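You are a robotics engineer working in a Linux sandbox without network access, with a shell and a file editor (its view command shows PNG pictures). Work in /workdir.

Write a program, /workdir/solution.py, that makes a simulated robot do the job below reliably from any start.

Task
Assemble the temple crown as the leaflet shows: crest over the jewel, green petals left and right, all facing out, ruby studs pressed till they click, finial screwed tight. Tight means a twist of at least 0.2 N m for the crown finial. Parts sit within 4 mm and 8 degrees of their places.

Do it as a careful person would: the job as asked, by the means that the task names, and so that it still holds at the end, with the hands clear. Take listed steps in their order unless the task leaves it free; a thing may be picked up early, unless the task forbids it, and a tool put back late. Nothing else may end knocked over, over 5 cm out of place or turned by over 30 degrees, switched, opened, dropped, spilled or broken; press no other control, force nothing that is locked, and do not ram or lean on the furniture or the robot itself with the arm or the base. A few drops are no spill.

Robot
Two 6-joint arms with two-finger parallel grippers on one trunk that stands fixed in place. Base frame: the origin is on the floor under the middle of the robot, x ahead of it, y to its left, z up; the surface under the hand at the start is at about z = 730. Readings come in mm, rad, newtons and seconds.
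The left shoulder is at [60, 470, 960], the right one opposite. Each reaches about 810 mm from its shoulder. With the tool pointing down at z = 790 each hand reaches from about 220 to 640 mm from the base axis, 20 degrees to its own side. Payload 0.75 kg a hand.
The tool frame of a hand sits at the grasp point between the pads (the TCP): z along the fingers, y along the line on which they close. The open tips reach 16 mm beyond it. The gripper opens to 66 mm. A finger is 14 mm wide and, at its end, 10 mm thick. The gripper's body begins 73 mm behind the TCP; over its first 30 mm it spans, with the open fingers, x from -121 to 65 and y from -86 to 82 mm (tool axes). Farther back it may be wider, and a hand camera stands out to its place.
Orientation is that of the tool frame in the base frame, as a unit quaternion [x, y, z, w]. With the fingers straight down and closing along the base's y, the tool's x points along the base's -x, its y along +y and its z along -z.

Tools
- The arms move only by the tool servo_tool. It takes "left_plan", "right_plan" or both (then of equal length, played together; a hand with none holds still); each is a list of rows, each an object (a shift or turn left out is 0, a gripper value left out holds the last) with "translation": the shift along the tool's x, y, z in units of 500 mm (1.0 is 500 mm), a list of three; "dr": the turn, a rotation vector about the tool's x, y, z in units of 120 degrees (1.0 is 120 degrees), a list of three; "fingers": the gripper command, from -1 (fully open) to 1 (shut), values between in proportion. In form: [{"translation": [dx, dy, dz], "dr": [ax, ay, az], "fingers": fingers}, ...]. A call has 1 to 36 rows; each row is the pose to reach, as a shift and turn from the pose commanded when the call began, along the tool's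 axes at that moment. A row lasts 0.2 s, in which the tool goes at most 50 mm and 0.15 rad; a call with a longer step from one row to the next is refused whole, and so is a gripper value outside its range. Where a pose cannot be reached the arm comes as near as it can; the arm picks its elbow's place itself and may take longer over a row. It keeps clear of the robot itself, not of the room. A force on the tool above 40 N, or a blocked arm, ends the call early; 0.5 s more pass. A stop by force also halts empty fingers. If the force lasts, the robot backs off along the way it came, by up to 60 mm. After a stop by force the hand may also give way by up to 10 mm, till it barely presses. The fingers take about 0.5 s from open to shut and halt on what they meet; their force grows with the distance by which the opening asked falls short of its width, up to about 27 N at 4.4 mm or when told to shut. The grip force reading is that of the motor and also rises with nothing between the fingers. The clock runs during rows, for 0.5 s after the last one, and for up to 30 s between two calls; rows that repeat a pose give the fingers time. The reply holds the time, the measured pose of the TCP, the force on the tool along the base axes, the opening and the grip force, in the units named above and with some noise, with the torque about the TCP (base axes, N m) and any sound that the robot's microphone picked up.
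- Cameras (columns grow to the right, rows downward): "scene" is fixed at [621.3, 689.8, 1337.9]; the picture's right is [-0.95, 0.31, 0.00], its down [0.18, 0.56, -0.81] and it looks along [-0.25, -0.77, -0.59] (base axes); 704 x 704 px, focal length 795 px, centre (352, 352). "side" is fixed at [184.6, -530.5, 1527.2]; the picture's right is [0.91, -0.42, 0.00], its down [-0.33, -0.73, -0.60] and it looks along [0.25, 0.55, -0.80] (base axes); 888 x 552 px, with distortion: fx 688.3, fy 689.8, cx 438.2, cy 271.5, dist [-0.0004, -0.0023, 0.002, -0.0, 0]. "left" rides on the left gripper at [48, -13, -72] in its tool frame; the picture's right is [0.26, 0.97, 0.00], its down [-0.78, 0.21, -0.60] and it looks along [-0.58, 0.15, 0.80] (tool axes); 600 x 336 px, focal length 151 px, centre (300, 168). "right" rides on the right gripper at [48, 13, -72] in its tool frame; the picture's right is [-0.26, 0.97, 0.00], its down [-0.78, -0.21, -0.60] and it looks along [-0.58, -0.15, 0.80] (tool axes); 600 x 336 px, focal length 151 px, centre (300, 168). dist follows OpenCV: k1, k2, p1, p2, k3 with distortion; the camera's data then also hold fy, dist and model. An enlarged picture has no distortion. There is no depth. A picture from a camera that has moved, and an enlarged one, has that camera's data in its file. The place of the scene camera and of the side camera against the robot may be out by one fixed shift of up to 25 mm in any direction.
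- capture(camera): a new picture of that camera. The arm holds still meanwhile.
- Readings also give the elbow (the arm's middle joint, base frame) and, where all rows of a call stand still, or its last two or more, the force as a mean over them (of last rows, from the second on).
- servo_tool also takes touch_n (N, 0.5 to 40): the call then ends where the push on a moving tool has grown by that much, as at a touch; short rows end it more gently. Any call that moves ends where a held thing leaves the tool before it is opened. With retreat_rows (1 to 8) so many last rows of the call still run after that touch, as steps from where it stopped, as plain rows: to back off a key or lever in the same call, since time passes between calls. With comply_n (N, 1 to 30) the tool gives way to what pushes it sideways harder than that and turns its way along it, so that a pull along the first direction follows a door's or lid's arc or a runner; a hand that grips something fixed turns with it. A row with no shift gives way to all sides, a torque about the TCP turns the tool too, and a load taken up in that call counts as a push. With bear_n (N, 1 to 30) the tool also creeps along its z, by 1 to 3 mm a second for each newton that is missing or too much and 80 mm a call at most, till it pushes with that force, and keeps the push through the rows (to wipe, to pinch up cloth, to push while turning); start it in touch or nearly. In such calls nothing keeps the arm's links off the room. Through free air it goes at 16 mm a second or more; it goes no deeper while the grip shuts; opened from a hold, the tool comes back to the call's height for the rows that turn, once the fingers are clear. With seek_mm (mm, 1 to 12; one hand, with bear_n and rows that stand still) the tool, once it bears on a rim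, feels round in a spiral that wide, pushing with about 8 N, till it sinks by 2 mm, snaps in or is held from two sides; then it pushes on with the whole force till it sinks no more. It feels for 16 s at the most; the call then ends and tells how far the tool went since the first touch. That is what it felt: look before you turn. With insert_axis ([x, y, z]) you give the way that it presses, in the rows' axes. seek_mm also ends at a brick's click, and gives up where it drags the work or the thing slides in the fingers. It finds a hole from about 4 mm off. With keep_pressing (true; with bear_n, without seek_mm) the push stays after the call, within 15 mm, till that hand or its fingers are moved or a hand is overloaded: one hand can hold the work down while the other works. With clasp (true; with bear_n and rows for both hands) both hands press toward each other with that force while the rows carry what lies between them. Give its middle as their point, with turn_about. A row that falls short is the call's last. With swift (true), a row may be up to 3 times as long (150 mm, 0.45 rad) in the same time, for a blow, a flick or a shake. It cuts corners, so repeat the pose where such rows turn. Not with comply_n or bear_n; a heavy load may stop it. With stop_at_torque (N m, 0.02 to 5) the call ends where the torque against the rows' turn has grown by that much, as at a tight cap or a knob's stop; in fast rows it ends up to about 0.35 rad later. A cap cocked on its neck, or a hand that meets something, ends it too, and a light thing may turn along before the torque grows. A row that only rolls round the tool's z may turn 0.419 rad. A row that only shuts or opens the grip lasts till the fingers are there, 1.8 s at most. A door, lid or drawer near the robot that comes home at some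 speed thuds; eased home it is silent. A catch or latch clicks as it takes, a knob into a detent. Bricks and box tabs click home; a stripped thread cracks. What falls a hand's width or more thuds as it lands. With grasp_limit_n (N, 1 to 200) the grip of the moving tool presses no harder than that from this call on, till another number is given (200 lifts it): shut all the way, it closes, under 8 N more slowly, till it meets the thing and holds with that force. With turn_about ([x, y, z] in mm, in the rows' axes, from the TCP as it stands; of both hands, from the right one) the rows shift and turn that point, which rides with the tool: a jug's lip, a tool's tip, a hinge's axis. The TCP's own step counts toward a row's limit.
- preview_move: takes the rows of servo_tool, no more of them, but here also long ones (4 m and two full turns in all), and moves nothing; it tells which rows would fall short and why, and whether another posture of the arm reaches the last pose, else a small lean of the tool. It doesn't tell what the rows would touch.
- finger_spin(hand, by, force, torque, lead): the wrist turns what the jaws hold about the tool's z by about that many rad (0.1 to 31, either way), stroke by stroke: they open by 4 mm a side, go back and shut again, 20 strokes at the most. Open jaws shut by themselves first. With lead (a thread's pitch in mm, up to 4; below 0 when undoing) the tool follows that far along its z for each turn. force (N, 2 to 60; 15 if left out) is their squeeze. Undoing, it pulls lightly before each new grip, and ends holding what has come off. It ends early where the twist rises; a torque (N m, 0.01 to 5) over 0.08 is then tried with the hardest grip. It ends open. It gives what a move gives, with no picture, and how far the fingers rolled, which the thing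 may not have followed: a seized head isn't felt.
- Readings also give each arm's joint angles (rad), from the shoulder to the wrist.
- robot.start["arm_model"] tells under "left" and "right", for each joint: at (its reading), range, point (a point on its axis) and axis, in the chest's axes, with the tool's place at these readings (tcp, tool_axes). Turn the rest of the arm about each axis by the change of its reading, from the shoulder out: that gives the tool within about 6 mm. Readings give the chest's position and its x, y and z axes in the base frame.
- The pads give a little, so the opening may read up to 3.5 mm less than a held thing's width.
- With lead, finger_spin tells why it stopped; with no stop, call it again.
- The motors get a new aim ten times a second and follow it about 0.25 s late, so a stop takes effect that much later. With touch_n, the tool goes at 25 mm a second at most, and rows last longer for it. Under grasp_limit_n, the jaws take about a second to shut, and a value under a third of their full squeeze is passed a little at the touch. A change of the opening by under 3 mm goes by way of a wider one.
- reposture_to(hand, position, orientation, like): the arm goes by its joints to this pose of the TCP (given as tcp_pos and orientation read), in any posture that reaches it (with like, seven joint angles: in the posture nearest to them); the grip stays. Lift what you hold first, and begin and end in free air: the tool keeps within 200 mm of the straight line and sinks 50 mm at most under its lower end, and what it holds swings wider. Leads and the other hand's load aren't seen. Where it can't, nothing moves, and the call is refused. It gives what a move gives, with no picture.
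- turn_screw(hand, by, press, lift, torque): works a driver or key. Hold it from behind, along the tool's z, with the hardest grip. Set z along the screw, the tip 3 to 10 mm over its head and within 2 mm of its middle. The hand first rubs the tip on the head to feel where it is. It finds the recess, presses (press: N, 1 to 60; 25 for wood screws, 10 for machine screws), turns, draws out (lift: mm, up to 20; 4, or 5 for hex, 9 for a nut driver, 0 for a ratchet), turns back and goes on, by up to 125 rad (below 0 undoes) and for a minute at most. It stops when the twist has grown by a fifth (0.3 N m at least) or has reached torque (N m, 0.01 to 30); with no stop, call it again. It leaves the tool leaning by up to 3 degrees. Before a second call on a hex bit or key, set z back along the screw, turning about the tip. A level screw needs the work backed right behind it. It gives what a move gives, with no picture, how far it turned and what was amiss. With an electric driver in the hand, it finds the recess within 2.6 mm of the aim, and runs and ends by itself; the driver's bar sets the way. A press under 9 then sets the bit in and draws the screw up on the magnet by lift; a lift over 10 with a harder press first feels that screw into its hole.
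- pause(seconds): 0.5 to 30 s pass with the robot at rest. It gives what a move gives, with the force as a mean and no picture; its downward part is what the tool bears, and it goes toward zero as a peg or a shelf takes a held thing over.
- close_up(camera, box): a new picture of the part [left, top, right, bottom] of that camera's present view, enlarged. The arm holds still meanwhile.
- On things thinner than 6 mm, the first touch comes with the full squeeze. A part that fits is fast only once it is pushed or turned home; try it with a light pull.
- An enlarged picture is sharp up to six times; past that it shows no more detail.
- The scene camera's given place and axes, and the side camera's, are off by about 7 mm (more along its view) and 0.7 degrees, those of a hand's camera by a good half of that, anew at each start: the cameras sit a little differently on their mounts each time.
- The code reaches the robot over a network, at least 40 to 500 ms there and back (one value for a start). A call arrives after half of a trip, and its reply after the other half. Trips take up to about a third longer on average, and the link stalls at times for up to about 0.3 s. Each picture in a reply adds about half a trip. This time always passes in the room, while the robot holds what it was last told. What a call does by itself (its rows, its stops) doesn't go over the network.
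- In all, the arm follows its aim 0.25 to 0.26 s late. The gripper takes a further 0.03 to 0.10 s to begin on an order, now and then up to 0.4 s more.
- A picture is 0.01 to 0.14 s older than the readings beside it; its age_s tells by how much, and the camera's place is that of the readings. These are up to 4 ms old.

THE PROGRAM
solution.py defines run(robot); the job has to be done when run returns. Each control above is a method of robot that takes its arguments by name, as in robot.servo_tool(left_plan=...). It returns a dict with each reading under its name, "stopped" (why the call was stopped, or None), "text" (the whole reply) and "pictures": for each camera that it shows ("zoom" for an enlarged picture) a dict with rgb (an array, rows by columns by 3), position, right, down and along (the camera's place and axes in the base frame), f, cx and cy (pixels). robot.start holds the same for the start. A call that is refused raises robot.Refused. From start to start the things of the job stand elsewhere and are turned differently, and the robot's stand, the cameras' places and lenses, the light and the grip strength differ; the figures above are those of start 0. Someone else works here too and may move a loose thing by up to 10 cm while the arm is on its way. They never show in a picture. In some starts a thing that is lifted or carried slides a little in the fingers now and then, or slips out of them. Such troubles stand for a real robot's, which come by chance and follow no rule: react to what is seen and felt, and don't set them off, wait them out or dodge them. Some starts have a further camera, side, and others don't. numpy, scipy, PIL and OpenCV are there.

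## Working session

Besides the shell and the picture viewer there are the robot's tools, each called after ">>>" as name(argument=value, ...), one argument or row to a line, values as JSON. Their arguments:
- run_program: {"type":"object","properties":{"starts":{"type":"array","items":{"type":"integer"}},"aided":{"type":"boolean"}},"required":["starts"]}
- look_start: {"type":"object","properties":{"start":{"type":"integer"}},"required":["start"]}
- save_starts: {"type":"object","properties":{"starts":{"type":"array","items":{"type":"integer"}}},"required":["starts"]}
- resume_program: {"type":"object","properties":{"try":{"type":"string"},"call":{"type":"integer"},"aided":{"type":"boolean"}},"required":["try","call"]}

Start 0 reads:
clock: 0.0
left_tcp_pos: [395.6, 132.3, 965.5]
left_orientation: [0.001, 1.0, 0.009, -0.008]
left_wrist_force: [0.0, -1.0, -0.2]
left_moment: [0.01, 0.0, -0.01]
left_gripper_width: 66.0
left_finger_force: 0.1
left_joint angles: [0.789, 0.449, 0.0, 1.253, 0.0, 1.464, 0.785]
left_elbow: [189.5, 339.0, 1204.8]
right_tcp_pos: [300.0, -187.9, 1075.6]
right_orientation: [-0.003, 1.0, -0.008, -0.005]
right_wrist_force: [0.2, 0.5, 0.4]
right_moment: [-0.01, 0.01, 0.04]
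right_gripper_width: 65.8
right_finger_force: 0.0
right_joint angles: [0.867, 0.052, 0.0, 1.457, -0.002, 1.653, 0.862]
right_elbow: [109.8, -415.3, 1256.7]
chest position: [-0.1, -0.0, 960.0]
chest axes: [[1.0, 0.0, 0.0], [0.0, 1.0, 0.0], [0.0, 0.0, 1.0]]
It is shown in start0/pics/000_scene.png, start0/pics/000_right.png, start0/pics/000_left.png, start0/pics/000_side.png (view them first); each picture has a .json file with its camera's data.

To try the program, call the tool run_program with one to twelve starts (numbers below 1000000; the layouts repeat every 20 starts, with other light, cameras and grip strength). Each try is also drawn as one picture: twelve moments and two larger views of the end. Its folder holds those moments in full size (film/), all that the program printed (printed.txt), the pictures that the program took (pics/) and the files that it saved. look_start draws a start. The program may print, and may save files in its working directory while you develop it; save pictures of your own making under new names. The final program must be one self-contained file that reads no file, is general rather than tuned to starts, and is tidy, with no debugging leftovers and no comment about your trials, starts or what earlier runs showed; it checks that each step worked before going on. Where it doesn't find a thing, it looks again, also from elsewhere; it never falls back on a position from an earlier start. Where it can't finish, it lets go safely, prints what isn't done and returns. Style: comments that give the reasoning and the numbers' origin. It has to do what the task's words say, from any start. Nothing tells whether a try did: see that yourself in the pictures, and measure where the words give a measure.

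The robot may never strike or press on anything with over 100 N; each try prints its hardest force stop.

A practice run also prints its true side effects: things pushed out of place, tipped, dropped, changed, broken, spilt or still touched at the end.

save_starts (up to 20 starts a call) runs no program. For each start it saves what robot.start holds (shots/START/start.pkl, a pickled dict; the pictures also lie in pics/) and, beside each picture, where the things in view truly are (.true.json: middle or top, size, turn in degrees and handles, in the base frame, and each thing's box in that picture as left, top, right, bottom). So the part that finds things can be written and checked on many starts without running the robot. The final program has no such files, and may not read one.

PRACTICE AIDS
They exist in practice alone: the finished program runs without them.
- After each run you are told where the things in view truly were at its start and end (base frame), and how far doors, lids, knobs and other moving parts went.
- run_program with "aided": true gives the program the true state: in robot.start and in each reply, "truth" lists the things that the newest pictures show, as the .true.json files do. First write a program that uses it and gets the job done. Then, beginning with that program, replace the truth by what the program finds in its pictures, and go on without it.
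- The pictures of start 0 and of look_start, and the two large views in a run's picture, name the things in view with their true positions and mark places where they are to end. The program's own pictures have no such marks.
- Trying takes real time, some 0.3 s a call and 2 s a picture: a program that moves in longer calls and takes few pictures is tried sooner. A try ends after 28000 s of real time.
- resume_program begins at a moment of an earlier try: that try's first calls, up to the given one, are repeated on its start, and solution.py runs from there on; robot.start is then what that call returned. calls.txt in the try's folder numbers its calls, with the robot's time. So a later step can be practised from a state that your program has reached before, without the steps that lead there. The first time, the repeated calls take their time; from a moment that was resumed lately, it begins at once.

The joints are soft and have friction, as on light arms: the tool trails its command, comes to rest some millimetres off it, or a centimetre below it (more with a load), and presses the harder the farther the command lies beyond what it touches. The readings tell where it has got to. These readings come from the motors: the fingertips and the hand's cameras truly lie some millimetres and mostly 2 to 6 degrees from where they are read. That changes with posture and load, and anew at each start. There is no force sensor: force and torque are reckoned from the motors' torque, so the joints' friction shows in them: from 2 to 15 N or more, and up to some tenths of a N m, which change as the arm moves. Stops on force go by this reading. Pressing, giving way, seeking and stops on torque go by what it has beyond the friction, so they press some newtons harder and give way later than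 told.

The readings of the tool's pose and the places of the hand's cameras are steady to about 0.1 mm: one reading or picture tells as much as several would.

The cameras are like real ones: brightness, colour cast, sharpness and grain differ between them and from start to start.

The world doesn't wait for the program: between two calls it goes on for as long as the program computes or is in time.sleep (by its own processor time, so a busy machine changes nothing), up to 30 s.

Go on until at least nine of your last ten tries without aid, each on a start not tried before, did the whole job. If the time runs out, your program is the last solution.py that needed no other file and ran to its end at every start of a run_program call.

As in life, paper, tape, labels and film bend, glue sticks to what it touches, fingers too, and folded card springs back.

```bash
cd /workdir; ls -laR . | head -50; for f in start0/pics/*.json; do echo $f; cat $f; echo; done; nproc; free -g; python3 -V; pip list 2>/dev/null
```

```text
.:
total 16
drwxr-xr-x  4 agent agent 4096 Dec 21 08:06 .
drwxr-xr-x 22 root  root  4096 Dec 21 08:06 ..
drwxr-xr-x  2 agent agent 4096 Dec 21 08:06 pics
drwxr-xr-x  3 agent agent 4096 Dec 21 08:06 start0

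./pics:
total 8
drwxr-xr-x 2 agent agent 4096 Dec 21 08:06 .
drwxr-xr-x 4 agent agent 4096 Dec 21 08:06 ..

./start0:
total 12
drwxr-xr-x 3 agent agent 4096 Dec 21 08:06 .
drwxr-xr-x 4 agent agent 4096 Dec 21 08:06 ..
drwxr-xr-x 2 agent agent 4096 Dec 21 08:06 pics

./start0/pics:
total 1804
drwxr-xr-x 2 agent agent   4096 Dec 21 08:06 .
drwxr-xr-x 3 agent agent   4096 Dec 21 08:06 ..
-rw-r--r-- 1 agent agent    195 Jan  1  1970 000_left.json
-rw-r--r-- 1 agent agent 280317 Jan  1  1970 000_left.png
-rw-r--r-- 1 agent agent    197 Jan  1  1970 000_right.json
-rw-r--r-- 1 agent agent 268818 Jan  1  1970 000_right.png
-rw-r--r-- 1 agent agent    195 Jan  1  1970 000_scene.json
-rw-r--r-- 1 agent agent 631582 Jan  1  1970 000_scene.png
-rw-r--r-- 1 agent agent    273 Jan  1  1970 000_side.json
-rw-r--r-- 1 agent agent 633638 Jan  1  1970 000_side.png
start0/pics/000_left.json
{"position": [349.3, 119.3, 1038.2], "right": [-0.2539, 0.967, 0.0219], "down": [0.7859, 0.1931, 0.5876], "along": [0.5639, 0.1664, -0.8089], "f": 151.0, "cx": 300.0, "cy": 168.0, "age_s": 0.037}
start0/pics/000_right.json
{"position": [253.7, -173.9, 1148.0], "right": [0.2511, 0.9678, -0.017], "down": [0.7833, -0.1928, 0.591], "along": [0.5687, -0.1617, -0.8065], "f": 151.0, "cx": 300.0, "cy": 168.0, "age_s": 0.022}
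start0/pics/000_scene.json
{"position": [621.3, 689.8, 1337.9], "right": [-0.9503, 0.3113, 0.0], "down": [0.1844, 0.563, -0.8056], "along": [-0.2507, -0.7656, -0.5925], "f": 794.6, "cx": 352.0, "cy": 352.0, "age_s": 0.045}
start0/pics/000_side.json
{"position": [184.6, -530.5, 1527.2], "right": [0.9091, -0.4165, 0.0], "down": [-0.3325, -0.7257, -0.6023], "along": [0.2509, 0.5476, -0.7983], "f": 688.3, "cx": 438.2, "cy": 271.5, "fy": 689.8, "dist": [-0.0004, -0.0023, 0.002, -0.0, 0], "model": "radial", "age_s": 0.047}
2
               total        used        free      shared  buff/cache   available
Mem:               3           0           3           0           0           3
Swap:              0           0           0
Python 3.13.15
```

View /workdir/start0/pics/000_scene.png

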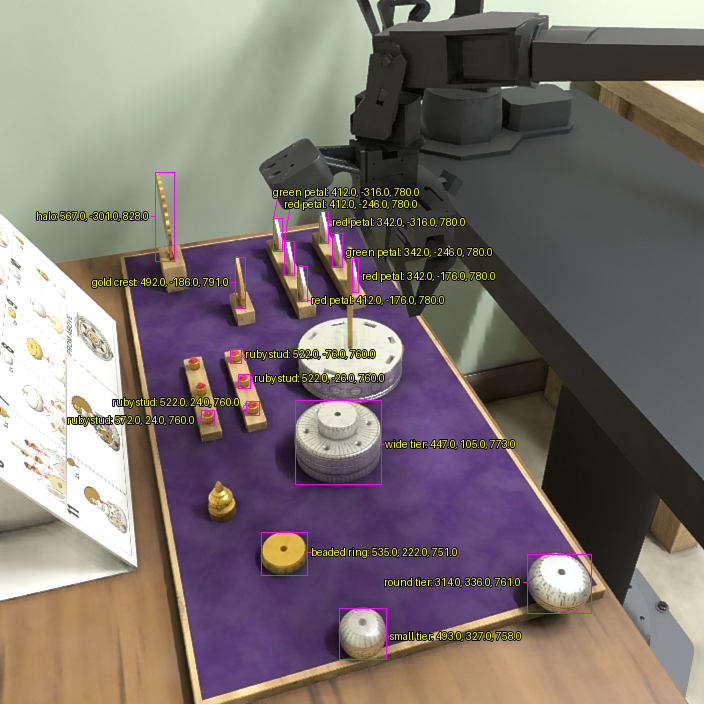

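View /workdir/start0/pics/000_side.png

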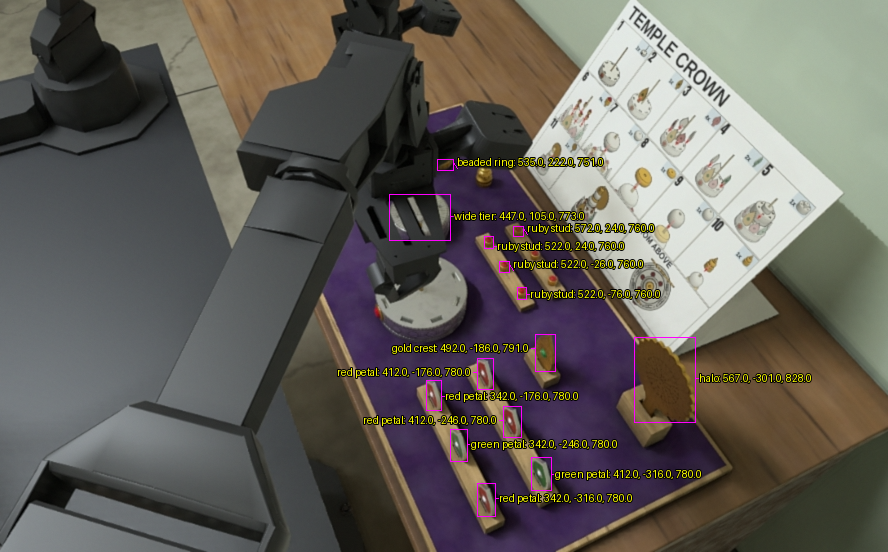

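View /workdir/start0/pics/000_left.png

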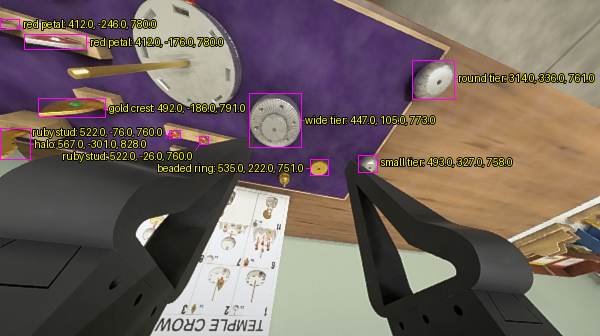

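View /workdir/start0/pics/000_right.png

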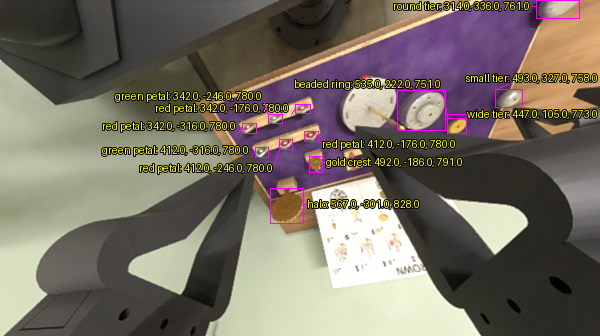

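>>> save_starts(
  starts=[0,1,2,3,4,5,6,7,8,9,10,11,12,13,14,15,16,17,18,19],
)

```text
shots/0: start.pkl, pics/000_scene.true.json, pics/000_right.true.json, pics/000_left.true.json, pics/000_side.true.json
shots/1: start.pkl, pics/000_scene.true.json, pics/000_right.true.json, pics/000_left.true.json, pics/000_side.true.json
shots/2: start.pkl, pics/000_scene.true.json, pics/000_right.true.json, pics/000_left.true.json, pics/000_side.true.json
shots/3: start.pkl, pics/000_scene.true.json, pics/000_right.true.json, pics/000_left.true.json, pics/000_side.true.json
shots/4: start.pkl, pics/000_scene.true.json, pics/000_right.true.json, pics/000_left.true.json, pics/000_side.true.json
shots/5: start.pkl, pics/000_scene.true.json, pics/000_right.true.json, pics/000_left.true.json, pics/000_side.true.json
shots/6: start.pkl, pics/000_scene.true.json, pics/000_right.true.json, pics/000_left.true.json, pics/000_side.true.json
shots/7: start.pkl, pics/000_scene.true.json, pics/000_right.true.json, pics/000_left.true.json, pics/000_side.true.json
shots/8: start.pkl, pics/000_scene.true.json, pics/000_right.true.json, pics/000_left.true.json, pics/000_side.true.json
shots/9: start.pkl, pics/000_scene.true.json, pics/000_right.true.json, pics/000_left.true.json, pics/000_side.true.json
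shots/10: start.pkl, pics/000_scene.true.json, pics/000_right.true.json, pics/000_left.true.json, pics/000_side.true.json
shots/11: start.pkl, pics/000_scene.true.json, pics/000_right.true.json, pics/000_left.true.json, pics/000_side.true.json
shots/12: start.pkl, pics/000_scene.true.json, pics/000_right.true.json, pics/000_left.true.json, pics/000_side.true.json
shots/13: start.pkl, pics/000_scene.true.json, pics/000_right.true.json, pics/000_left.true.json, pics/000_side.true.json
shots/14: start.pkl, pics/000_scene.true.json, pics/000_right.true.json, pics/000_left.true.json, pics/000_side.true.json
shots/15: start.pkl, pics/000_scene.true.json, pics/000_right.true.json, pics/000_left.true.json, pics/000_side.true.json
shots/16: start.pkl, pics/000_scene.true.json, pics/000_right.true.json, pics/000_left.true.json, pics/000_side.true.json
shots/17: start.pkl, pics/000_scene.true.json, pics/000_right.true.json, pics/000_left.true.json, pics/000_side.true.json
shots/18: start.pkl, pics/000_scene.true.json, pics/000_right.true.json, pics/000_left.true.json, pics/000_side.true.json
shots/19: start.pkl, pics/000_scene.true.json, pics/000_right.true.json, pics/000_left.true.json, pics/000_side.true.json
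```

```bash
cd /workdir; python3 -c "
import numpy, scipy, cv2, PIL
print(numpy.__version__, scipy.__version__, cv2.__version__, PIL.__version__)
try:
    import matplotlib; print(matplotlib.__version__)
except Exception as e: print(e)
"; which gcc g++ cc
```

```text
2.3.5 1.16.1 4.12.0 12.3.0
No module named 'matplotlib'
which: no gcc in (/usr/local/sbin:/usr/local/bin:/usr/sbin:/usr/bin:/sbin:/bin)
which: no g++ in (/usr/local/sbin:/usr/local/bin:/usr/sbin:/usr/bin:/sbin:/bin)
which: no cc in (/usr/local/sbin:/usr/local/bin:/usr/sbin:/usr/bin:/sbin:/bin)
```

```bash
cd /workdir; ls shots/0 shots/0/pics; cat shots/0/pics/000_scene.true.json; echo; python3 -c "
import pickle
s=pickle.load(open('shots/0/start.pkl','rb'))
for k,v in s.items():
    if k=='pictures':
        for c,p in v.items(): print(c,{a:(b.shape if hasattr(b,'shape') and a=='rgb' else b) for a,b in p.items()})
    else: print(k,repr(v))
"
```

```text
shots/0:
pics
start.pkl

shots/0/pics:
000_left.json
000_left.png
000_left.true.json
000_right.json
000_right.png
000_right.true.json
000_scene.json
000_scene.png
000_scene.true.json
000_side.json
000_side.png
000_side.true.json
{"time_s": 0.0, "things": [{"name": "red petal", "centre": [342.0, -176.0, 780.0], "size": [36.0, 4.0, 61.0], "yaw": -90.0, "tilt": 0, "foot_top_z": [750.0, 811.0], "box": [352, 258, 358, 292]}, {"name": "green petal", "centre": [342.0, -246.0, 780.0], "size": [36.0, 4.0, 61.0], "yaw": -90.0, "tilt": 0, "foot_top_z": [750.0, 811.0], "box": [332, 233, 342, 267]}, {"name": "red petal", "centre": [342.0, -316.0, 780.0], "size": [36.0, 4.0, 61.0], "yaw": -90.0, "tilt": 0, "foot_top_z": [750.0, 811.0], "box": [319, 211, 328, 243]}, {"name": "red petal", "centre": [412.0, -176.0, 780.0], "size": [36.0, 4.0, 61.0], "yaw": -90.0, "tilt":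 0, "foot_top_z": [750.0, 811.0], "box": [297, 266, 307, 301]}, {"name": "red petal", "centre": [412.0, -246.0, 780.0], "size": [36.0, 4.0, 61.0], "yaw": -90.0, "tilt": 0, "foot_top_z": [750.0, 811.0], "box": [284, 241, 294, 275]}, {"name": "green petal", "centre": [412.0, -316.0, 780.0], "size": [36.0, 4.0, 61.0], "yaw": -90.0, "tilt": 0, "foot_top_z": [750.0, 811.0], "box": [273, 218, 282, 251]}, {"name": "gold crest", "centre": [492.0, -186.0, 791.0], "size": [38.0, 4.0, 83.0], "yaw": -90.0, "tilt": 0, "foot_top_z": [750.0, 833.0], "box": [235, 257, 245, 308]}, {"name": "halo", "centre": [567.0, -301.0, 828.0], "size": [97.0, 4.0, 156.0], "yaw": -90.0, "tilt": 0, "foot_top_z": [750.0, 906.0], "box": [155, 172, 174, 261]}, {"name": "wide tier", "centre": [447.0, 105.0, 773.0], "size": [90.0, 90.0, 56.0], "yaw": -7.0, "tilt": 0, "foot_top_z": [745.0, 801.0], "box": [295, 400, 381, 484]}, {"name": "round tier", "centre": [314.0, 336.0, 761.0], "size": [54.0, 54.0, 32.0], "yaw": 153.0, "tilt": 0, "foot_top_z": [745.0, 777.0], "box": [527, 554, 591, 613]}, {"name": "beaded ring", "centre": [535.0, 222.0, 751.0], "size": [42.0, 42.0, 13.0], "yaw": 102.0, "tilt": 0, "foot_top_z": [745.0, 758.0], "box": [261, 532, 307, 575]}, {"name": "small tier", "centre": [493.0, 327.0, 758.0], "size": [39.0, 39.0, 27.0], "yaw": 6.0, "tilt": 0, "foot_top_z": [745.0, 772.0], "box": [339, 608, 386, 659]}, {"name": "ruby stud", "centre": [522.0, 24.0, 760.0], "size": [13.0, 13.0, 20.0], "yaw": -90.0, "tilt": 0, "foot_top_z": [750.0, 770.0], "box": [246, 401, 259, 415]}, {"name": "ruby stud", "centre": [522.0, -26.0, 760.0], "size": [13.0, 13.0, 20.0], "yaw": -90.0, "tilt": 0, "foot_top_z": [750.0, 770.0], "box": [238, 374, 250, 388]}, {"name": "ruby stud", "centre": [522.0, -76.0, 760.0], "size":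 [13.0, 13.0, 20.0], "yaw": -90.0, "tilt": 0, "foot_top_z": [750.0, 770.0], "box": [230, 349, 241, 363]}, {"name": "ruby stud", "centre": [572.0, 24.0, 760.0], "size": [13.0, 13.0, 20.0], "yaw": -90.0, "tilt": 0, "foot_top_z": [750.0, 770.0], "box": [201, 410, 214, 425]}]}
stopped None
text 'clock: 0.0\nleft_tcp_pos: [395.6, 132.3, 965.5]\nleft_orientation: [0.001, 1.0, 0.009, -0.008]\nleft_wrist_force: [0.0, -1.0, -0.2]\nleft_moment: [0.01, 0.0, -0.01]\nleft_gripper_width: 66.0\nleft_finger_force: 0.1\nleft_joint angles: [0.789, 0.449, 0.0, 1.253, 0.0, 1.464, 0.785]\nleft_elbow: [189.5, 339.0, 1204.8]\nright_tcp_pos: [300.0, -187.9, 1075.6]\nright_orientation: [-0.003, 1.0, -0.008, -0.005]\nright_wrist_force: [0.2, 0.5, 0.4]\nright_moment: [-0.01, 0.01, 0.04]\nright_gripper_width: 65.8\nright_finger_force: 0.0\nright_joint angles: [0.867, 0.052, 0.0, 1.457, -0.002, 1.653, 0.862]\nright_elbow: [109.8, -415.3, 1256.7]\nchest position: [-0.1, -0.0, 960.0]\nchest axes: [[1.0, 0.0, 0.0], [0.0, 1.0, 0.0], [0.0, 0.0, 1.0]]'
clock 0.0
left_tcp_pos [395.6, 132.3, 965.5]
left_orientation [0.001, 1.0, 0.009, -0.008]
left_wrist_force [0.0, -1.0, -0.2]
left_moment [0.01, 0.0, -0.01]
left_gripper_width 66.0
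left_finger_force 0.1
left_joint angles [0.789, 0.449, 0.0, 1.253, 0.0, 1.464, 0.785]
left_elbow [189.5, 339.0, 1204.8]
right_tcp_pos [300.0, -187.9, 1075.6]
right_orientation [-0.003, 1.0, -0.008, -0.005]
right_wrist_force [0.2, 0.5, 0.4]
right_moment [-0.01, 0.01, 0.04]
right_gripper_width 65.8
right_finger_force 0.0
right_joint angles [0.867, 0.052, 0.0, 1.457, -0.002, 1.653, 0.862]
right_elbow [109.8, -415.3, 1256.7]
chest position [-0.1, -0.0, 960.0]
chest axes [[1.0, 0.0, 0.0], [0.0, 1.0, 0.0], [0.0, 0.0, 1.0]]
scene {'position': array([ 621.3,  689.8, 1337.9]), 'right': array([-0.9503,  0.3113,  0.    ]), 'down': array([ 0.1844,  0.563 , -0.8056]), 'along': array([-0.2507, -0.7656, -0.5925]), 'f': 794.6, 'cx': 352.0, 'cy': 352.0, 'age_s': 0.045, 'rgb': (704, 704, 3)}
right {'position': array([ 253.7, -173.9, 1148. ]), 'right': array([ 0.2511,  0.9678, -0.017 ]), 'down': array([ 0.7833, -0.1928,  0.591 ]), 'along': array([ 0.5687, -0.1617, -0.8065]), 'f': 151.0, 'cx': 300.0, 'cy': 168.0, 'age_s': 0.022, 'rgb': (336, 600, 3)}
left {'position': array([ 349.3,  119.3, 1038.2]), 'right': array([-0.2539,  0.967 ,  0.0219]), 'down': array([0.7859, 0.1931, 0.5876]), 'along': array([ 0.5639,  0.1664, -0.8089]), 'f': 151.0, 'cx': 300.0, 'cy': 168.0, 'age_s': 0.037, 'rgb': (336, 600, 3)}
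side {'position': array([ 184.6, -530.5, 1527.2]), 'right': array([ 0.9091, -0.4165,  0.    ]), 'down': array([-0.3325, -0.7257, -0.6023]), 'along': array([ 0.2509,  0.5476, -0.7983]), 'f': 688.3, 'cx': 438.2, 'cy': 271.5, 'fy': 689.8, 'dist': array([-0.0004, -0.0023,  0.002 , -0.    ,  0.    ]), 'model': 'radial', 'age_s': 0.047, 'rgb': (552, 888, 3)}
arm_model {'left': {'at': [0.78854, 0.44803, 0.0, 1.25402, 0.0, 1.46398, 0.78522], 'range': [[-3.05433, 3.05433], [-1.81514, 1.22173], [0.0, 0.0], [0.03491, 3.10669], [-3.05433, 3.05433], [-1.8326, 2.19911], [-3.05433, 3.05433]], 'point': [[60.0, 470.0, -48.1], [60.0, 470.0, 0.0], [60.0, 470.0, 0.0], [189.5, 339.7, 244.6], [329.2, 199.1, 218.4], [399.1, 128.8, 205.3], [397.3, 130.6, 100.6]], 'axis': [[0.0, 0.0, -1.0], [0.7093, 0.7049, 0.0], [0.0, 0.0, 0.0], [0.7093, 0.7049, 0.0], [-0.6989, 0.7032, 0.1309], [0.7093, 0.7049, 0.0], [0.0172, -0.0173, 0.9997]], 'slides': [False, False, False, False, False, False, False], 'tcp': [395.8, 132.3, 5.6], 'tool_axes': [[-0.9999, 0.0023, 0.0165], [0.0026, 0.9998, 0.0173], [-0.0164, 0.0173, -0.9997]]}, 'right': {'at': [0.86673, 0.05166, 0.0, 1.45648, -0.00122, 1.653, 0.86132], 'range': [[-3.05433, 3.05433], [-1.81514, 1.22173], [0.0, 0.0], [0.03491, 3.10669], [-3.05433, 3.05433], [-1.8326, 2.19911], [-3.05433, 3.05433]], 'point': [[60.0, -470.0, -48.0], [60.0, -470.0, 0.0], [60.0, -470.0, 0.0], [108.5, -412.9, 296.5], [237.7, -260.7, 309.0], [302.3, -184.6, 315.3], [301.1, -186.3, 210.6]], 'axis': [[0.0, 0.0, 1.0], [-0.7622, 0.6473, 0.0], [0.0, 0.0, 0.0], [-0.7622, 0.6473, 0.0], [0.6461, 0.7607, 0.0625], [-0.7622, 0.6474, -0.0013], [-0.0117, -0.0157, -0.9998]], 'slides': [False, False, False, False, False, False, False], 'tcp': [300.1, -187.8, 115.6], 'tool_axes': [[-0.9999, -0.0044, 0.011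], [-0.0045, 0.9999, -0.0157], [-0.0109, -0.0157, -0.9998]]}}
```

```bash
cd /workdir; mkdir -p v; python3 -c "
import pickle,numpy as np,cv2
ims=[]
for i in range(20):
    s=pickle.load(open(f'shots/{i}/start.pkl','rb'))
    print(i,list(s['pictures']),s['pictures']['scene']['position'],s['pictures']['scene']['f'],s['pictures']['scene']['rgb'].shape,s['left_tcp_pos'],s['right_tcp_pos'],s['chest position'] if 'chest position' in s else '')
    im=cv2.resize(s['pictures']['scene']['rgb'],(500,500),interpolation=cv2.INTER_AREA)
    cv2.putText(im,str(i),(5,25),0,1,(255,0,0),2)
    ims.append(im)
for k in range(2):
    g=np.vstack([np.hstack(ims[k*12+j*4:k*12+j*4+4]) for j in range(3 if k==0 else 2)])
    cv2.imwrite(f'v/sc{k}.png',g[:,:,::-1])
"
```

```text
0 ['scene', 'right', 'left', 'side'] [ 621.3  689.8 1337.9] 794.6 (704, 704, 3) [395.6, 132.3, 965.5] [300.0, -187.9, 1075.6] [-0.1, -0.0, 960.0]
1 ['scene', 'right', 'left', 'side'] [ 603.2  757.  1360.8] 774.3 (704, 704, 3) [327.1, 134.4, 1057.2] [324.3, -138.9, 993.6] [-0.1, -0.1, 959.9]
2 ['scene', 'right', 'left', 'side'] [ 599.5 -455.9 1586.2] 647.8 (704, 704, 3) [343.4, 83.1, 1023.4] [344.4, -236.9, 1086.3] [0.1, -0.1, 960.0]
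3 ['scene', 'right', 'left', 'side'] [ 156.9  802.9 1227.1] 776.2 (704, 704, 3) [319.6, 150.7, 1008.3] [262.8, -120.5, 1074.6] [0.1, 0.1, 960.0]
4 ['scene', 'right', 'left', 'side'] [ 662.9 -425.9 1578.7] 686.4 (704, 704, 3) [333.3, 119.0, 1036.3] [325.2, -137.1, 1003.1] [0.0, -0.1, 960.0]
5 ['scene', 'right', 'left', 'side'] [ 673.   695.7 1204.3] 814.3 (704, 704, 3) [347.9, 61.7, 1022.4] [324.2, -264.4, 1087.9] [-0.2, -0.0, 959.9]
6 ['scene', 'right', 'left', 'side'] [ 362.   677.  1473.9] 789.9 (704, 704, 3) [268.2, 110.7, 1076.6] [310.3, -169.6, 1055.6] [-0.1, 0.1, 960.0]
7 ['scene', 'right', 'left', 'side'] [ 191.2  736.9 1406.2] 824.5 (704, 704, 3) [333.9, 116.0, 1015.3] [370.7, -191.0, 992.9] [0.1, 0.2, 960.1]
8 ['scene', 'right', 'left', 'side'] [ 572.2 -489.3 1562.9] 739.8 (704, 704, 3) [343.0, 79.9, 966.1] [402.5, -271.5, 1041.0] [0.1, -0.1, 959.8]
9 ['scene', 'right', 'left', 'side'] [ 612.2  601.6 1475. ] 734.2 (704, 704, 3) [334.0, 114.3, 1018.2] [313.0, -164.3, 1091.1] [-0.1, -0.0, 960.0]
10 ['scene', 'right', 'left', 'side'] [ 206.9  804.7 1076.3] 832.2 (704, 704, 3) [276.0, 88.4, 1064.5] [311.9, -166.2, 1083.2] [-0.1, -0.0, 960.1]
11 ['scene', 'right', 'left', 'side'] [ 564.3  670.7 1427.7] 739.1 (704, 704, 3) [320.1, 151.0, 1031.9] [322.1, -145.7, 1042.4] [-0.0, -0.1, 960.1]
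12 ['scene', 'right', 'left', 'side'] [ 471.9  688.3 1414.7] 749.0 (704, 704, 3) [346.0, 67.8, 965.7] [352.1, -225.4, 1072.9] [-0.0, 0.1, 959.9]
13 ['scene', 'right', 'left', 'side'] [ 171.4  669.2 1428. ] 819.7 (704, 704, 3) [328.1, 131.4, 1046.8] [376.4, -180.7, 988.1] [-0.1, 0.1, 960.0]
14 ['scene', 'right', 'left', 'side'] [ 431.4 -457.2 1585.2] 767.1 (704, 704, 3) [324.8, 140.5, 1050.8] [327.5, -131.5, 989.1] [-0.0, 0.0, 960.0]
15 ['scene', 'right', 'left', 'side'] [ 148.7  735.6 1221.9] 805.2 (704, 704, 3) [344.0, 79.7, 966.2] [350.8, -227.0, 1053.3] [-0.0, 0.1, 959.9]
16 ['scene', 'right', 'left', 'side'] [ 718.   713.2 1376.7] 760.8 (704, 704, 3) [327.5, 133.2, 1052.5] [268.7, -106.3, 1070.5] [0.1, -0.0, 960.0]
17 ['scene', 'right', 'left', 'side'] [ 477.7 -536.8 1549.4] 773.5 (704, 704, 3) [346.3, 66.0, 1006.9] [345.8, -234.1, 1025.2] [-0.1, -0.1, 960.2]
18 ['scene', 'right', 'left', 'side'] [-281.8  894.6 2019.3] 967.1 (704, 704, 3) [351.5, 30.0, 986.0] [428.9, -385.8, 1014.1] [0.1, 0.0, 959.9]
19 ['scene', 'right', 'left', 'side'] [ 568.1  710.1 1096.6] 679.4 (704, 704, 3) [273.7, 95.0, 1055.8] [310.9, -168.5, 1082.4] [-0.1, 0.0, 960.0]
```

View /workdir/v/sc0.png

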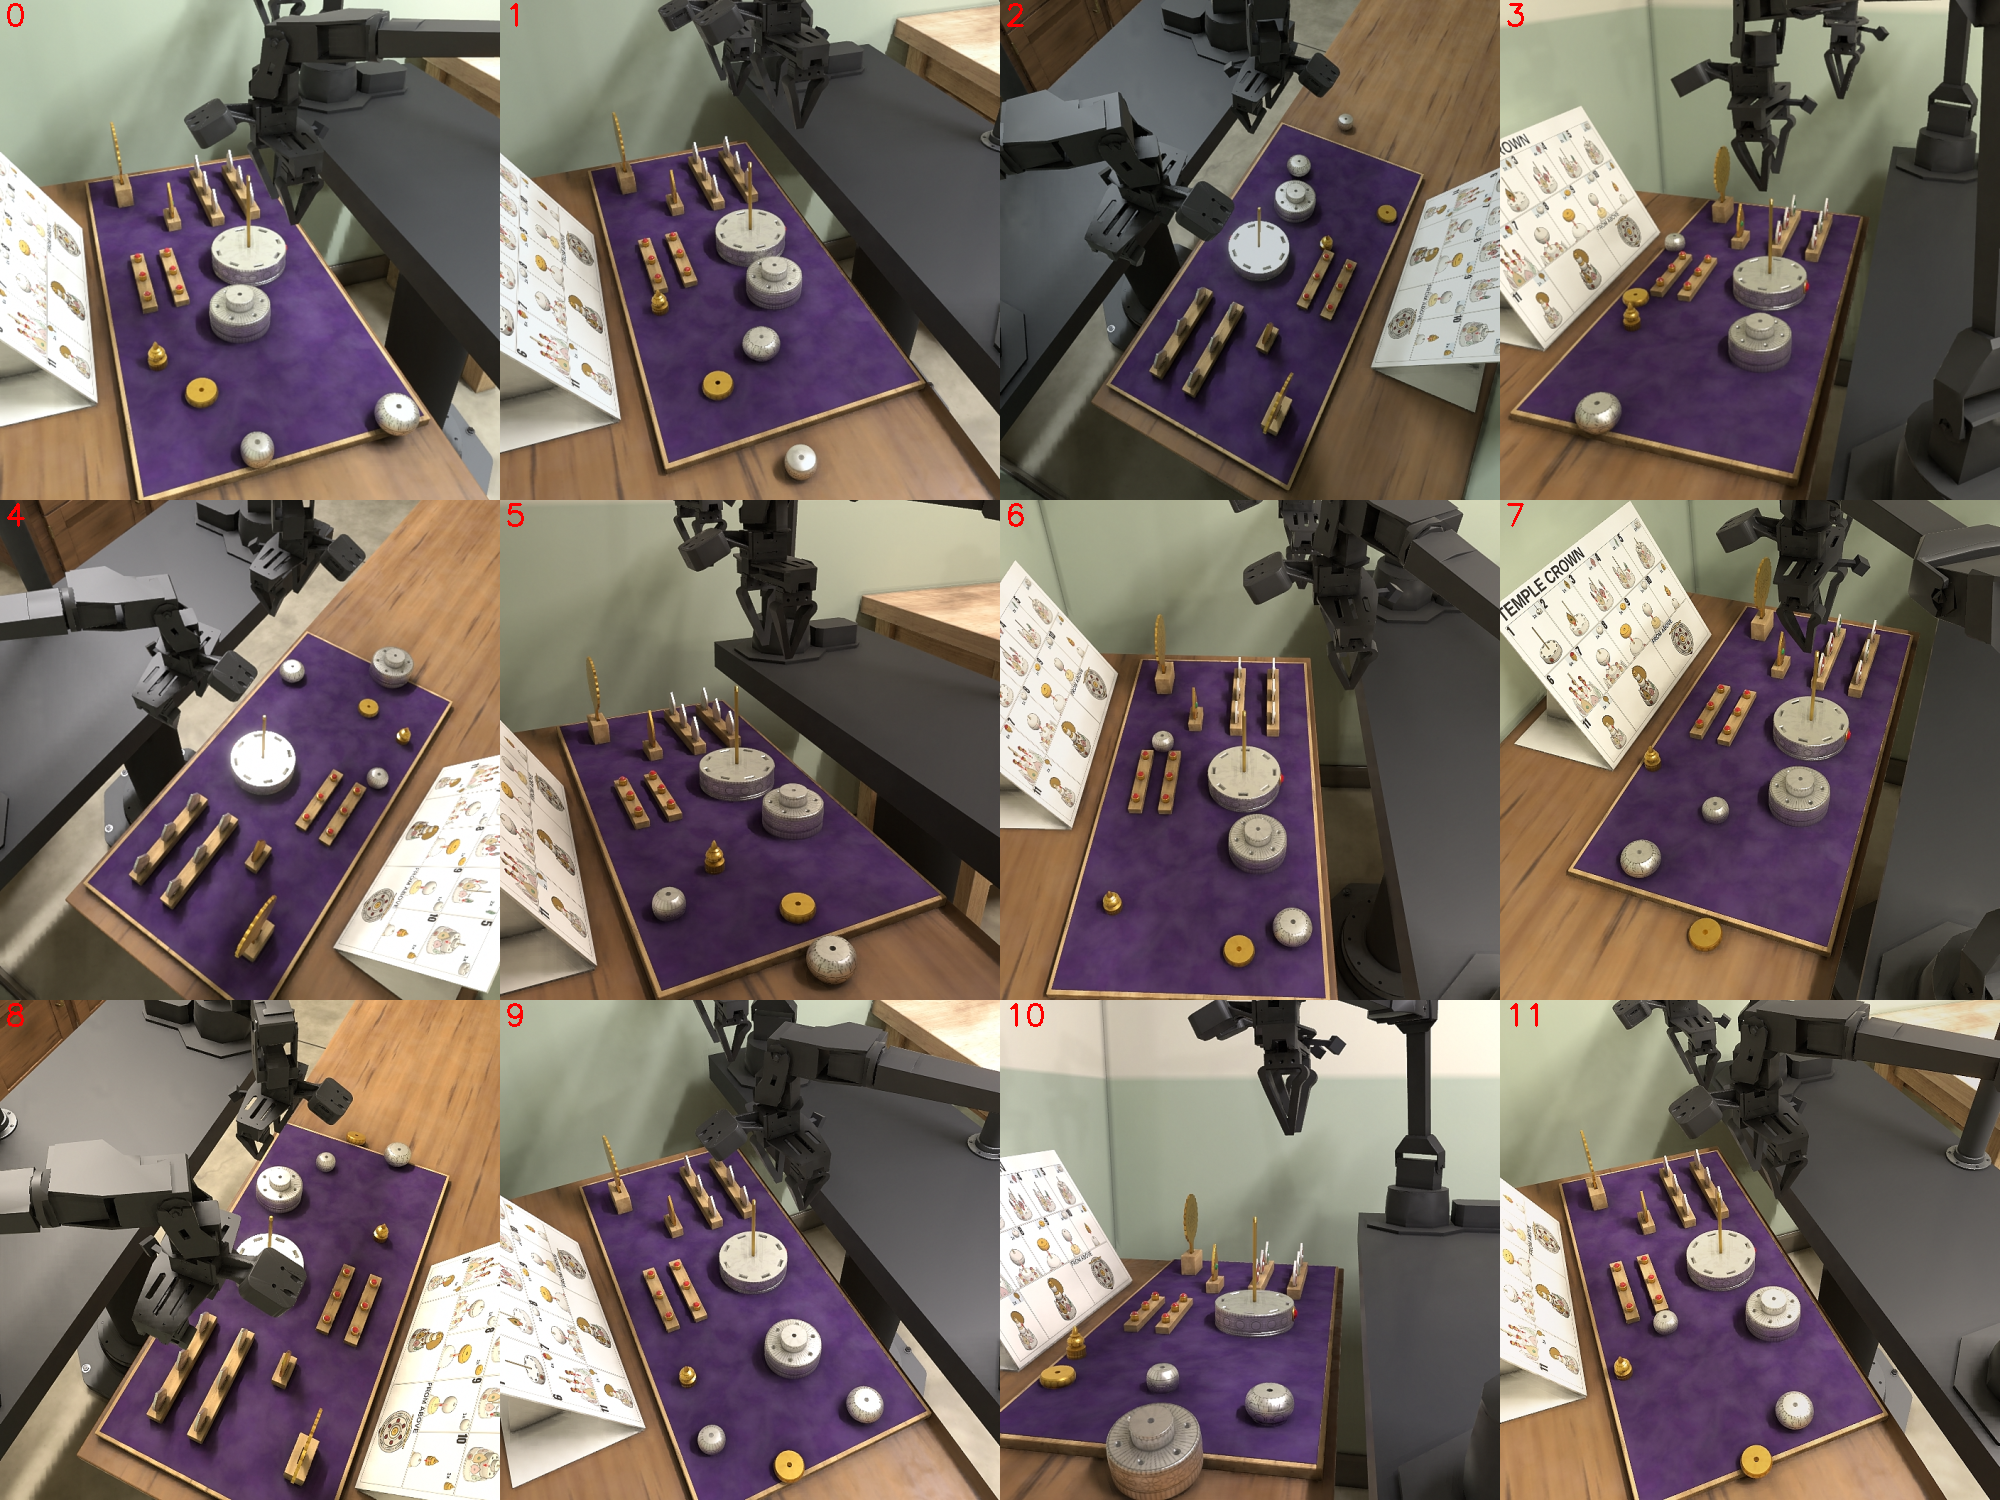

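View /workdir/v/sc1.png

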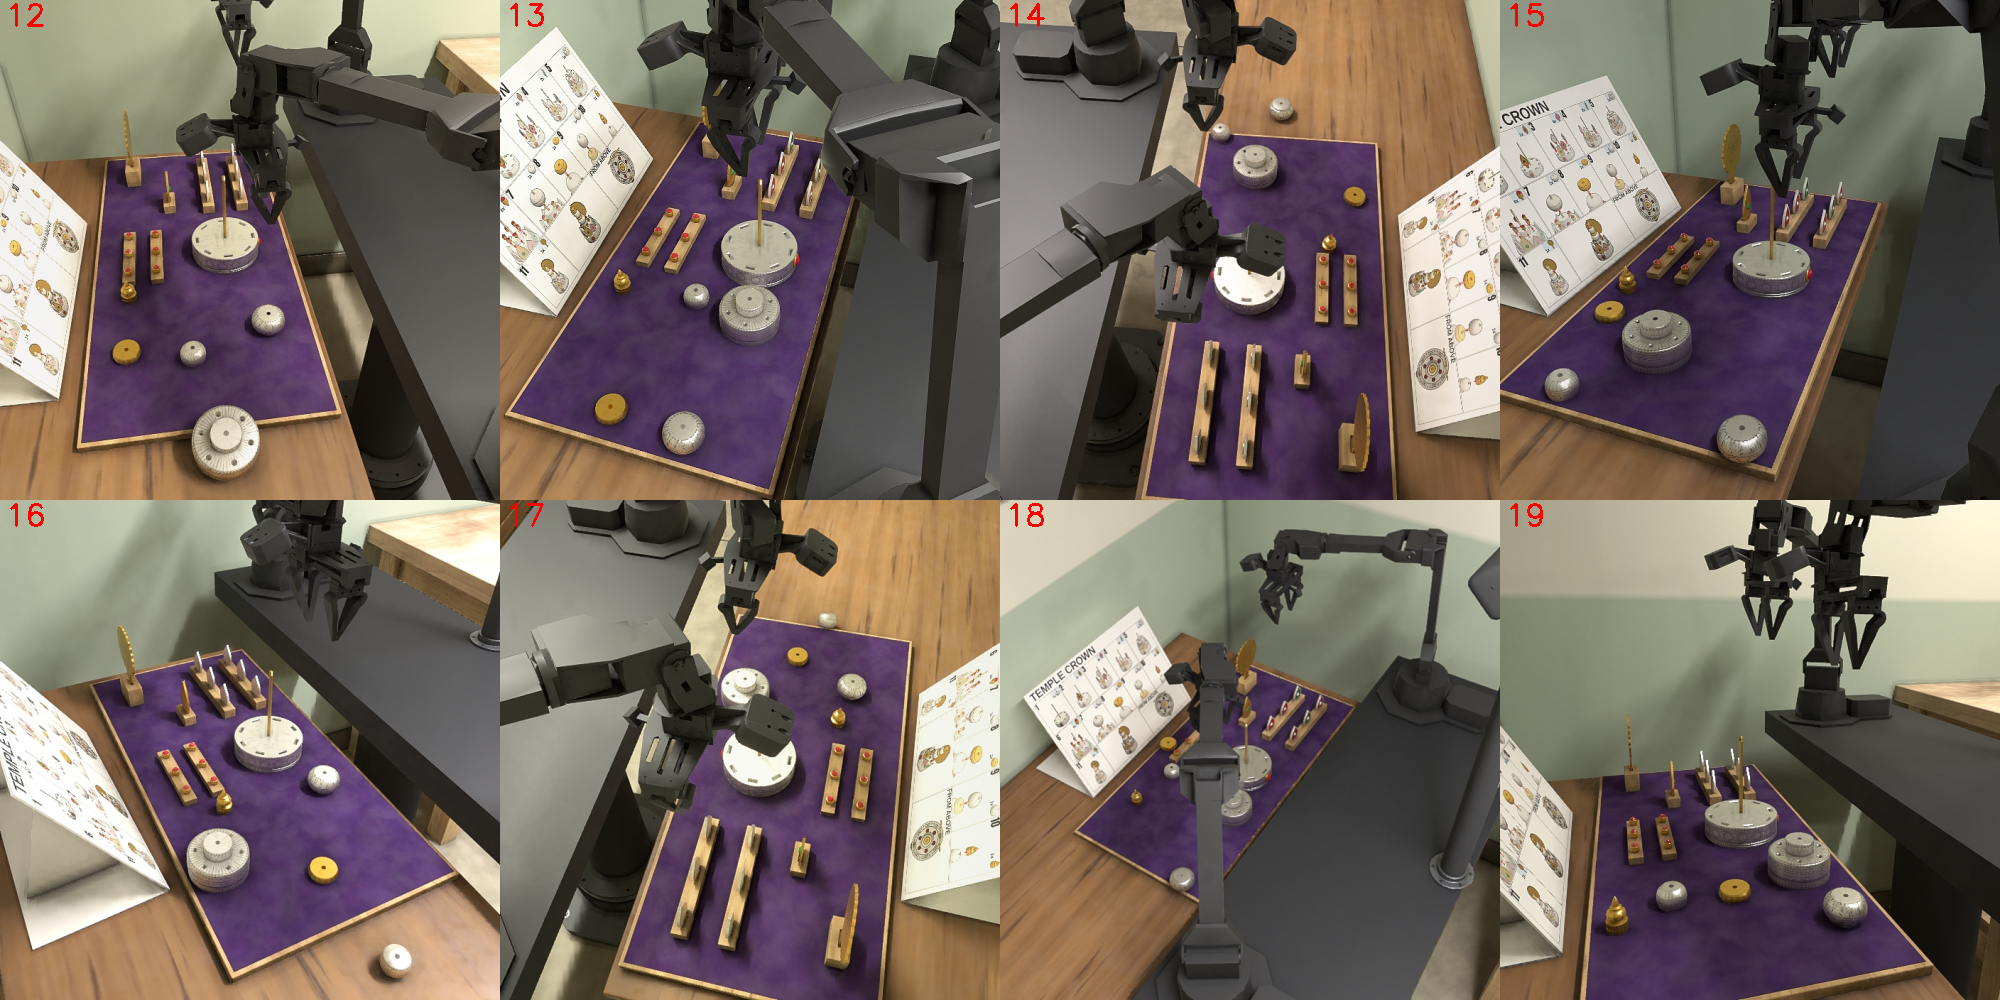

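```bash
cd /workdir; python3 -c "
import json,glob
for i in range(20):
    th={}
    for f in glob.glob(f'shots/{i}/pics/*.true.json'):
        for t in json.load(open(f))['things']:
            th[(t['name'],tuple(t['centre']))]=t
    print('==',i)
    print('; '.join(f\"{k[0]} {[int(x) for x in k[1]]} y{int(t['yaw'])}\" for k,t in sorted(th.items()) if 'stud' not in k[0] and 'red petal' not in k[0] ))
    print('   sizes',{k[0]:[int(x) for x in t['size']] for k,t in sorted(th.items())}.values(), sum('stud' in k[0] for k in th), sum('red petal' in k[0] for k in th))
" | head -30
```

```text
== 0
beaded ring [535, 222, 751] y102; gold crest [492, -186, 791] y-90; green petal [342, -246, 780] y-90; green petal [412, -316, 780] y-90; halo [567, -301, 828] y-90; round tier [314, 336, 761] y153; small tier [493, 327, 758] y6; wide tier [447, 105, 773] y-7
   sizes dict_values([[42, 42, 13], [38, 4, 83], [36, 4, 61], [97, 4, 156], [36, 4, 61], [54, 54, 32], [13, 13, 20], [39, 39, 27], [90, 90, 56]]) 4 4
== 1
beaded ring [491, 304, 751] y-68; gold crest [442, -136, 791] y-90; green petal [292, -196, 780] y-90; green petal [362, -266, 780] y-90; halo [517, -251, 828] y-90; round tier [412, 263, 761] y126; small tier [429, 443, 743] y-76; wide tier [347, 150, 773] y173
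   sizes dict_values([[42, 42, 13], [38, 4, 83], [36, 4, 61], [97, 4, 156], [36, 4, 61], [54, 54, 32], [13, 13, 20], [39, 39, 27], [90, 90, 56]]) 4 4
== 2
beaded ring [596, 191, 751] y0; gold crest [492, -186, 791] y-90; green petal [342, -246, 780] y-90; green petal [412, -316, 780] y-90; halo [567, -301, 828] y-90; round tier [370, 220, 761] y70; small tier [411, 414, 743] y132; wide tier [405, 122, 773] y178
   sizes dict_values([[42, 42, 13], [38, 4, 83], [36, 4, 61], [97, 4, 156], [36, 4, 61], [54, 54, 32], [13, 13, 20], [39, 39, 27], [90, 90, 56]]) 4 4
== 3
beaded ring [549, 115, 751] y-91; gold crest [442, -136, 791] y-90; green petal [292, -196, 780] y-90; green petal [362, -266, 780] y-90; halo [517, -251, 828] y-90; round tier [467, 379, 761] y-24; small tier [562, -84, 758] y-60; wide tier [314, 192, 773] y-61
   sizes dict_values([[42, 42, 13], [38, 4, 83], [36, 4, 61], [97, 4, 156], [36, 4, 61], [54, 54, 32], [13, 13, 20], [39, 39, 27], [90, 90, 56]]) 4 4
== 4
beaded ring [496, 217, 751] y-21; gold crest [492, -186, 791] y-90; green petal [342, -246, 780] y-90; green petal [412, -316, 780] y-90; halo [567, -301, 828] y-90; round tier [313, 204, 761] y43; small tier [590, 75, 758] y-26; wide tier [487, 337, 773] y151
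   sizes dict_values([[42, 42, 13], [38, 4, 83], [36, 4, 61], [97, 4, 156], [36, 4, 61], [54, 54, 32], [13, 13, 20], [39, 39, 27], [90, 90, 56]]) 4 4
== 5
beaded ring [400, 243, 751] y-79; gold crest [442, -236, 791] y-90; green petal [292, -296, 780] y-90; green petal [362, -366, 780] y-90; halo [517, -351, 828] y-90; round tier [402, 324, 746] y-165; small tier [539, 180, 758] y70; wide tier [315, 70, 773] y-140
   sizes dict_values([[42, 42, 13], [38, 4, 83], [36, 4, 61], [97, 4, 156], [36, 4, 61], [54, 54, 32], [13, 13, 20], [39, 39, 27], [90, 90, 56]]) 4 4
== 6
beaded ring [388, 331, 751] y160; gold crest [492, -136, 791] y-90; green petal [342, -196, 780] y-90; green petal [412, -266, 780] y-90; halo [567, -251, 828] y-90; round tier [315, 299, 761] y91; small tier [547, -69, 758] y-91; wide tier [366, 161, 773] y75
   sizes dict_values([[42, 42, 13], [38, 4, 83], [36, 4, 61], [97, 4, 156], [36, 4, 61], [54, 54, 32], [13, 13, 20], [39, 39, 27], [90, 90, 56]]) 4 4
== 7
beaded ring [373, 417, 737] y100; gold crest [442, -136, 791] y-90; green petal [292, -196, 780] y-90; green petal [362, -266, 780] y-90; halo [517, -251, 828] y-90; round tier [492, 354, 761] y136; small tier [429, 238, 758] y-143; wide tier [319, 177, 773] y14
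   sizes dict_values([[42, 42, 13], [38, 4, 83], [36, 4, 61], [97, 4, 156], [36, 4, 61], [54, 54, 32], [13, 13, 20], [39, 39, 27], [90, 90, 56]]) 4 4
== 8
beaded ring [427, 362, 744] y-147; gold crest [492, -186, 791] y-90; green petal [342, -246, 780] y-90; green petal [412, -316, 780] y-90; halo [567, -301, 828] y-90; round tier [523, 336, 761] y-169; small tier [395, 258, 758] y2; wide tier [339, 146, 773] y-64
   sizes dict_values([[42, 42, 13], [38, 4, 83], [36, 4, 61], [97, 4, 156], [36, 4, 61], [54, 54, 32], [13, 13, 20], [39, 39, 27], [90, 90, 56]]) 4 4
== 9
beaded ring [451, 376, 751] y-147; gold crest [442, -136, 791] y-90; green petal [292, -196, 780] y-90; green petal [362, -266, 780] y-90; halo [517, -251, 828] y-90; round tier [309, 346, 761] y47; small tier [535, 298, 758] y90; wide tier [362, 217, 773] y-7
   sizes dict_values([[42, 42, 13], [38, 4, 83], [36, 4, 61], [97, 4, 156], [36, 4, 61], [54, 54, 32], [13, 13, 20], [39, 39, 27], [90, 90, 56]]) 4 4
```

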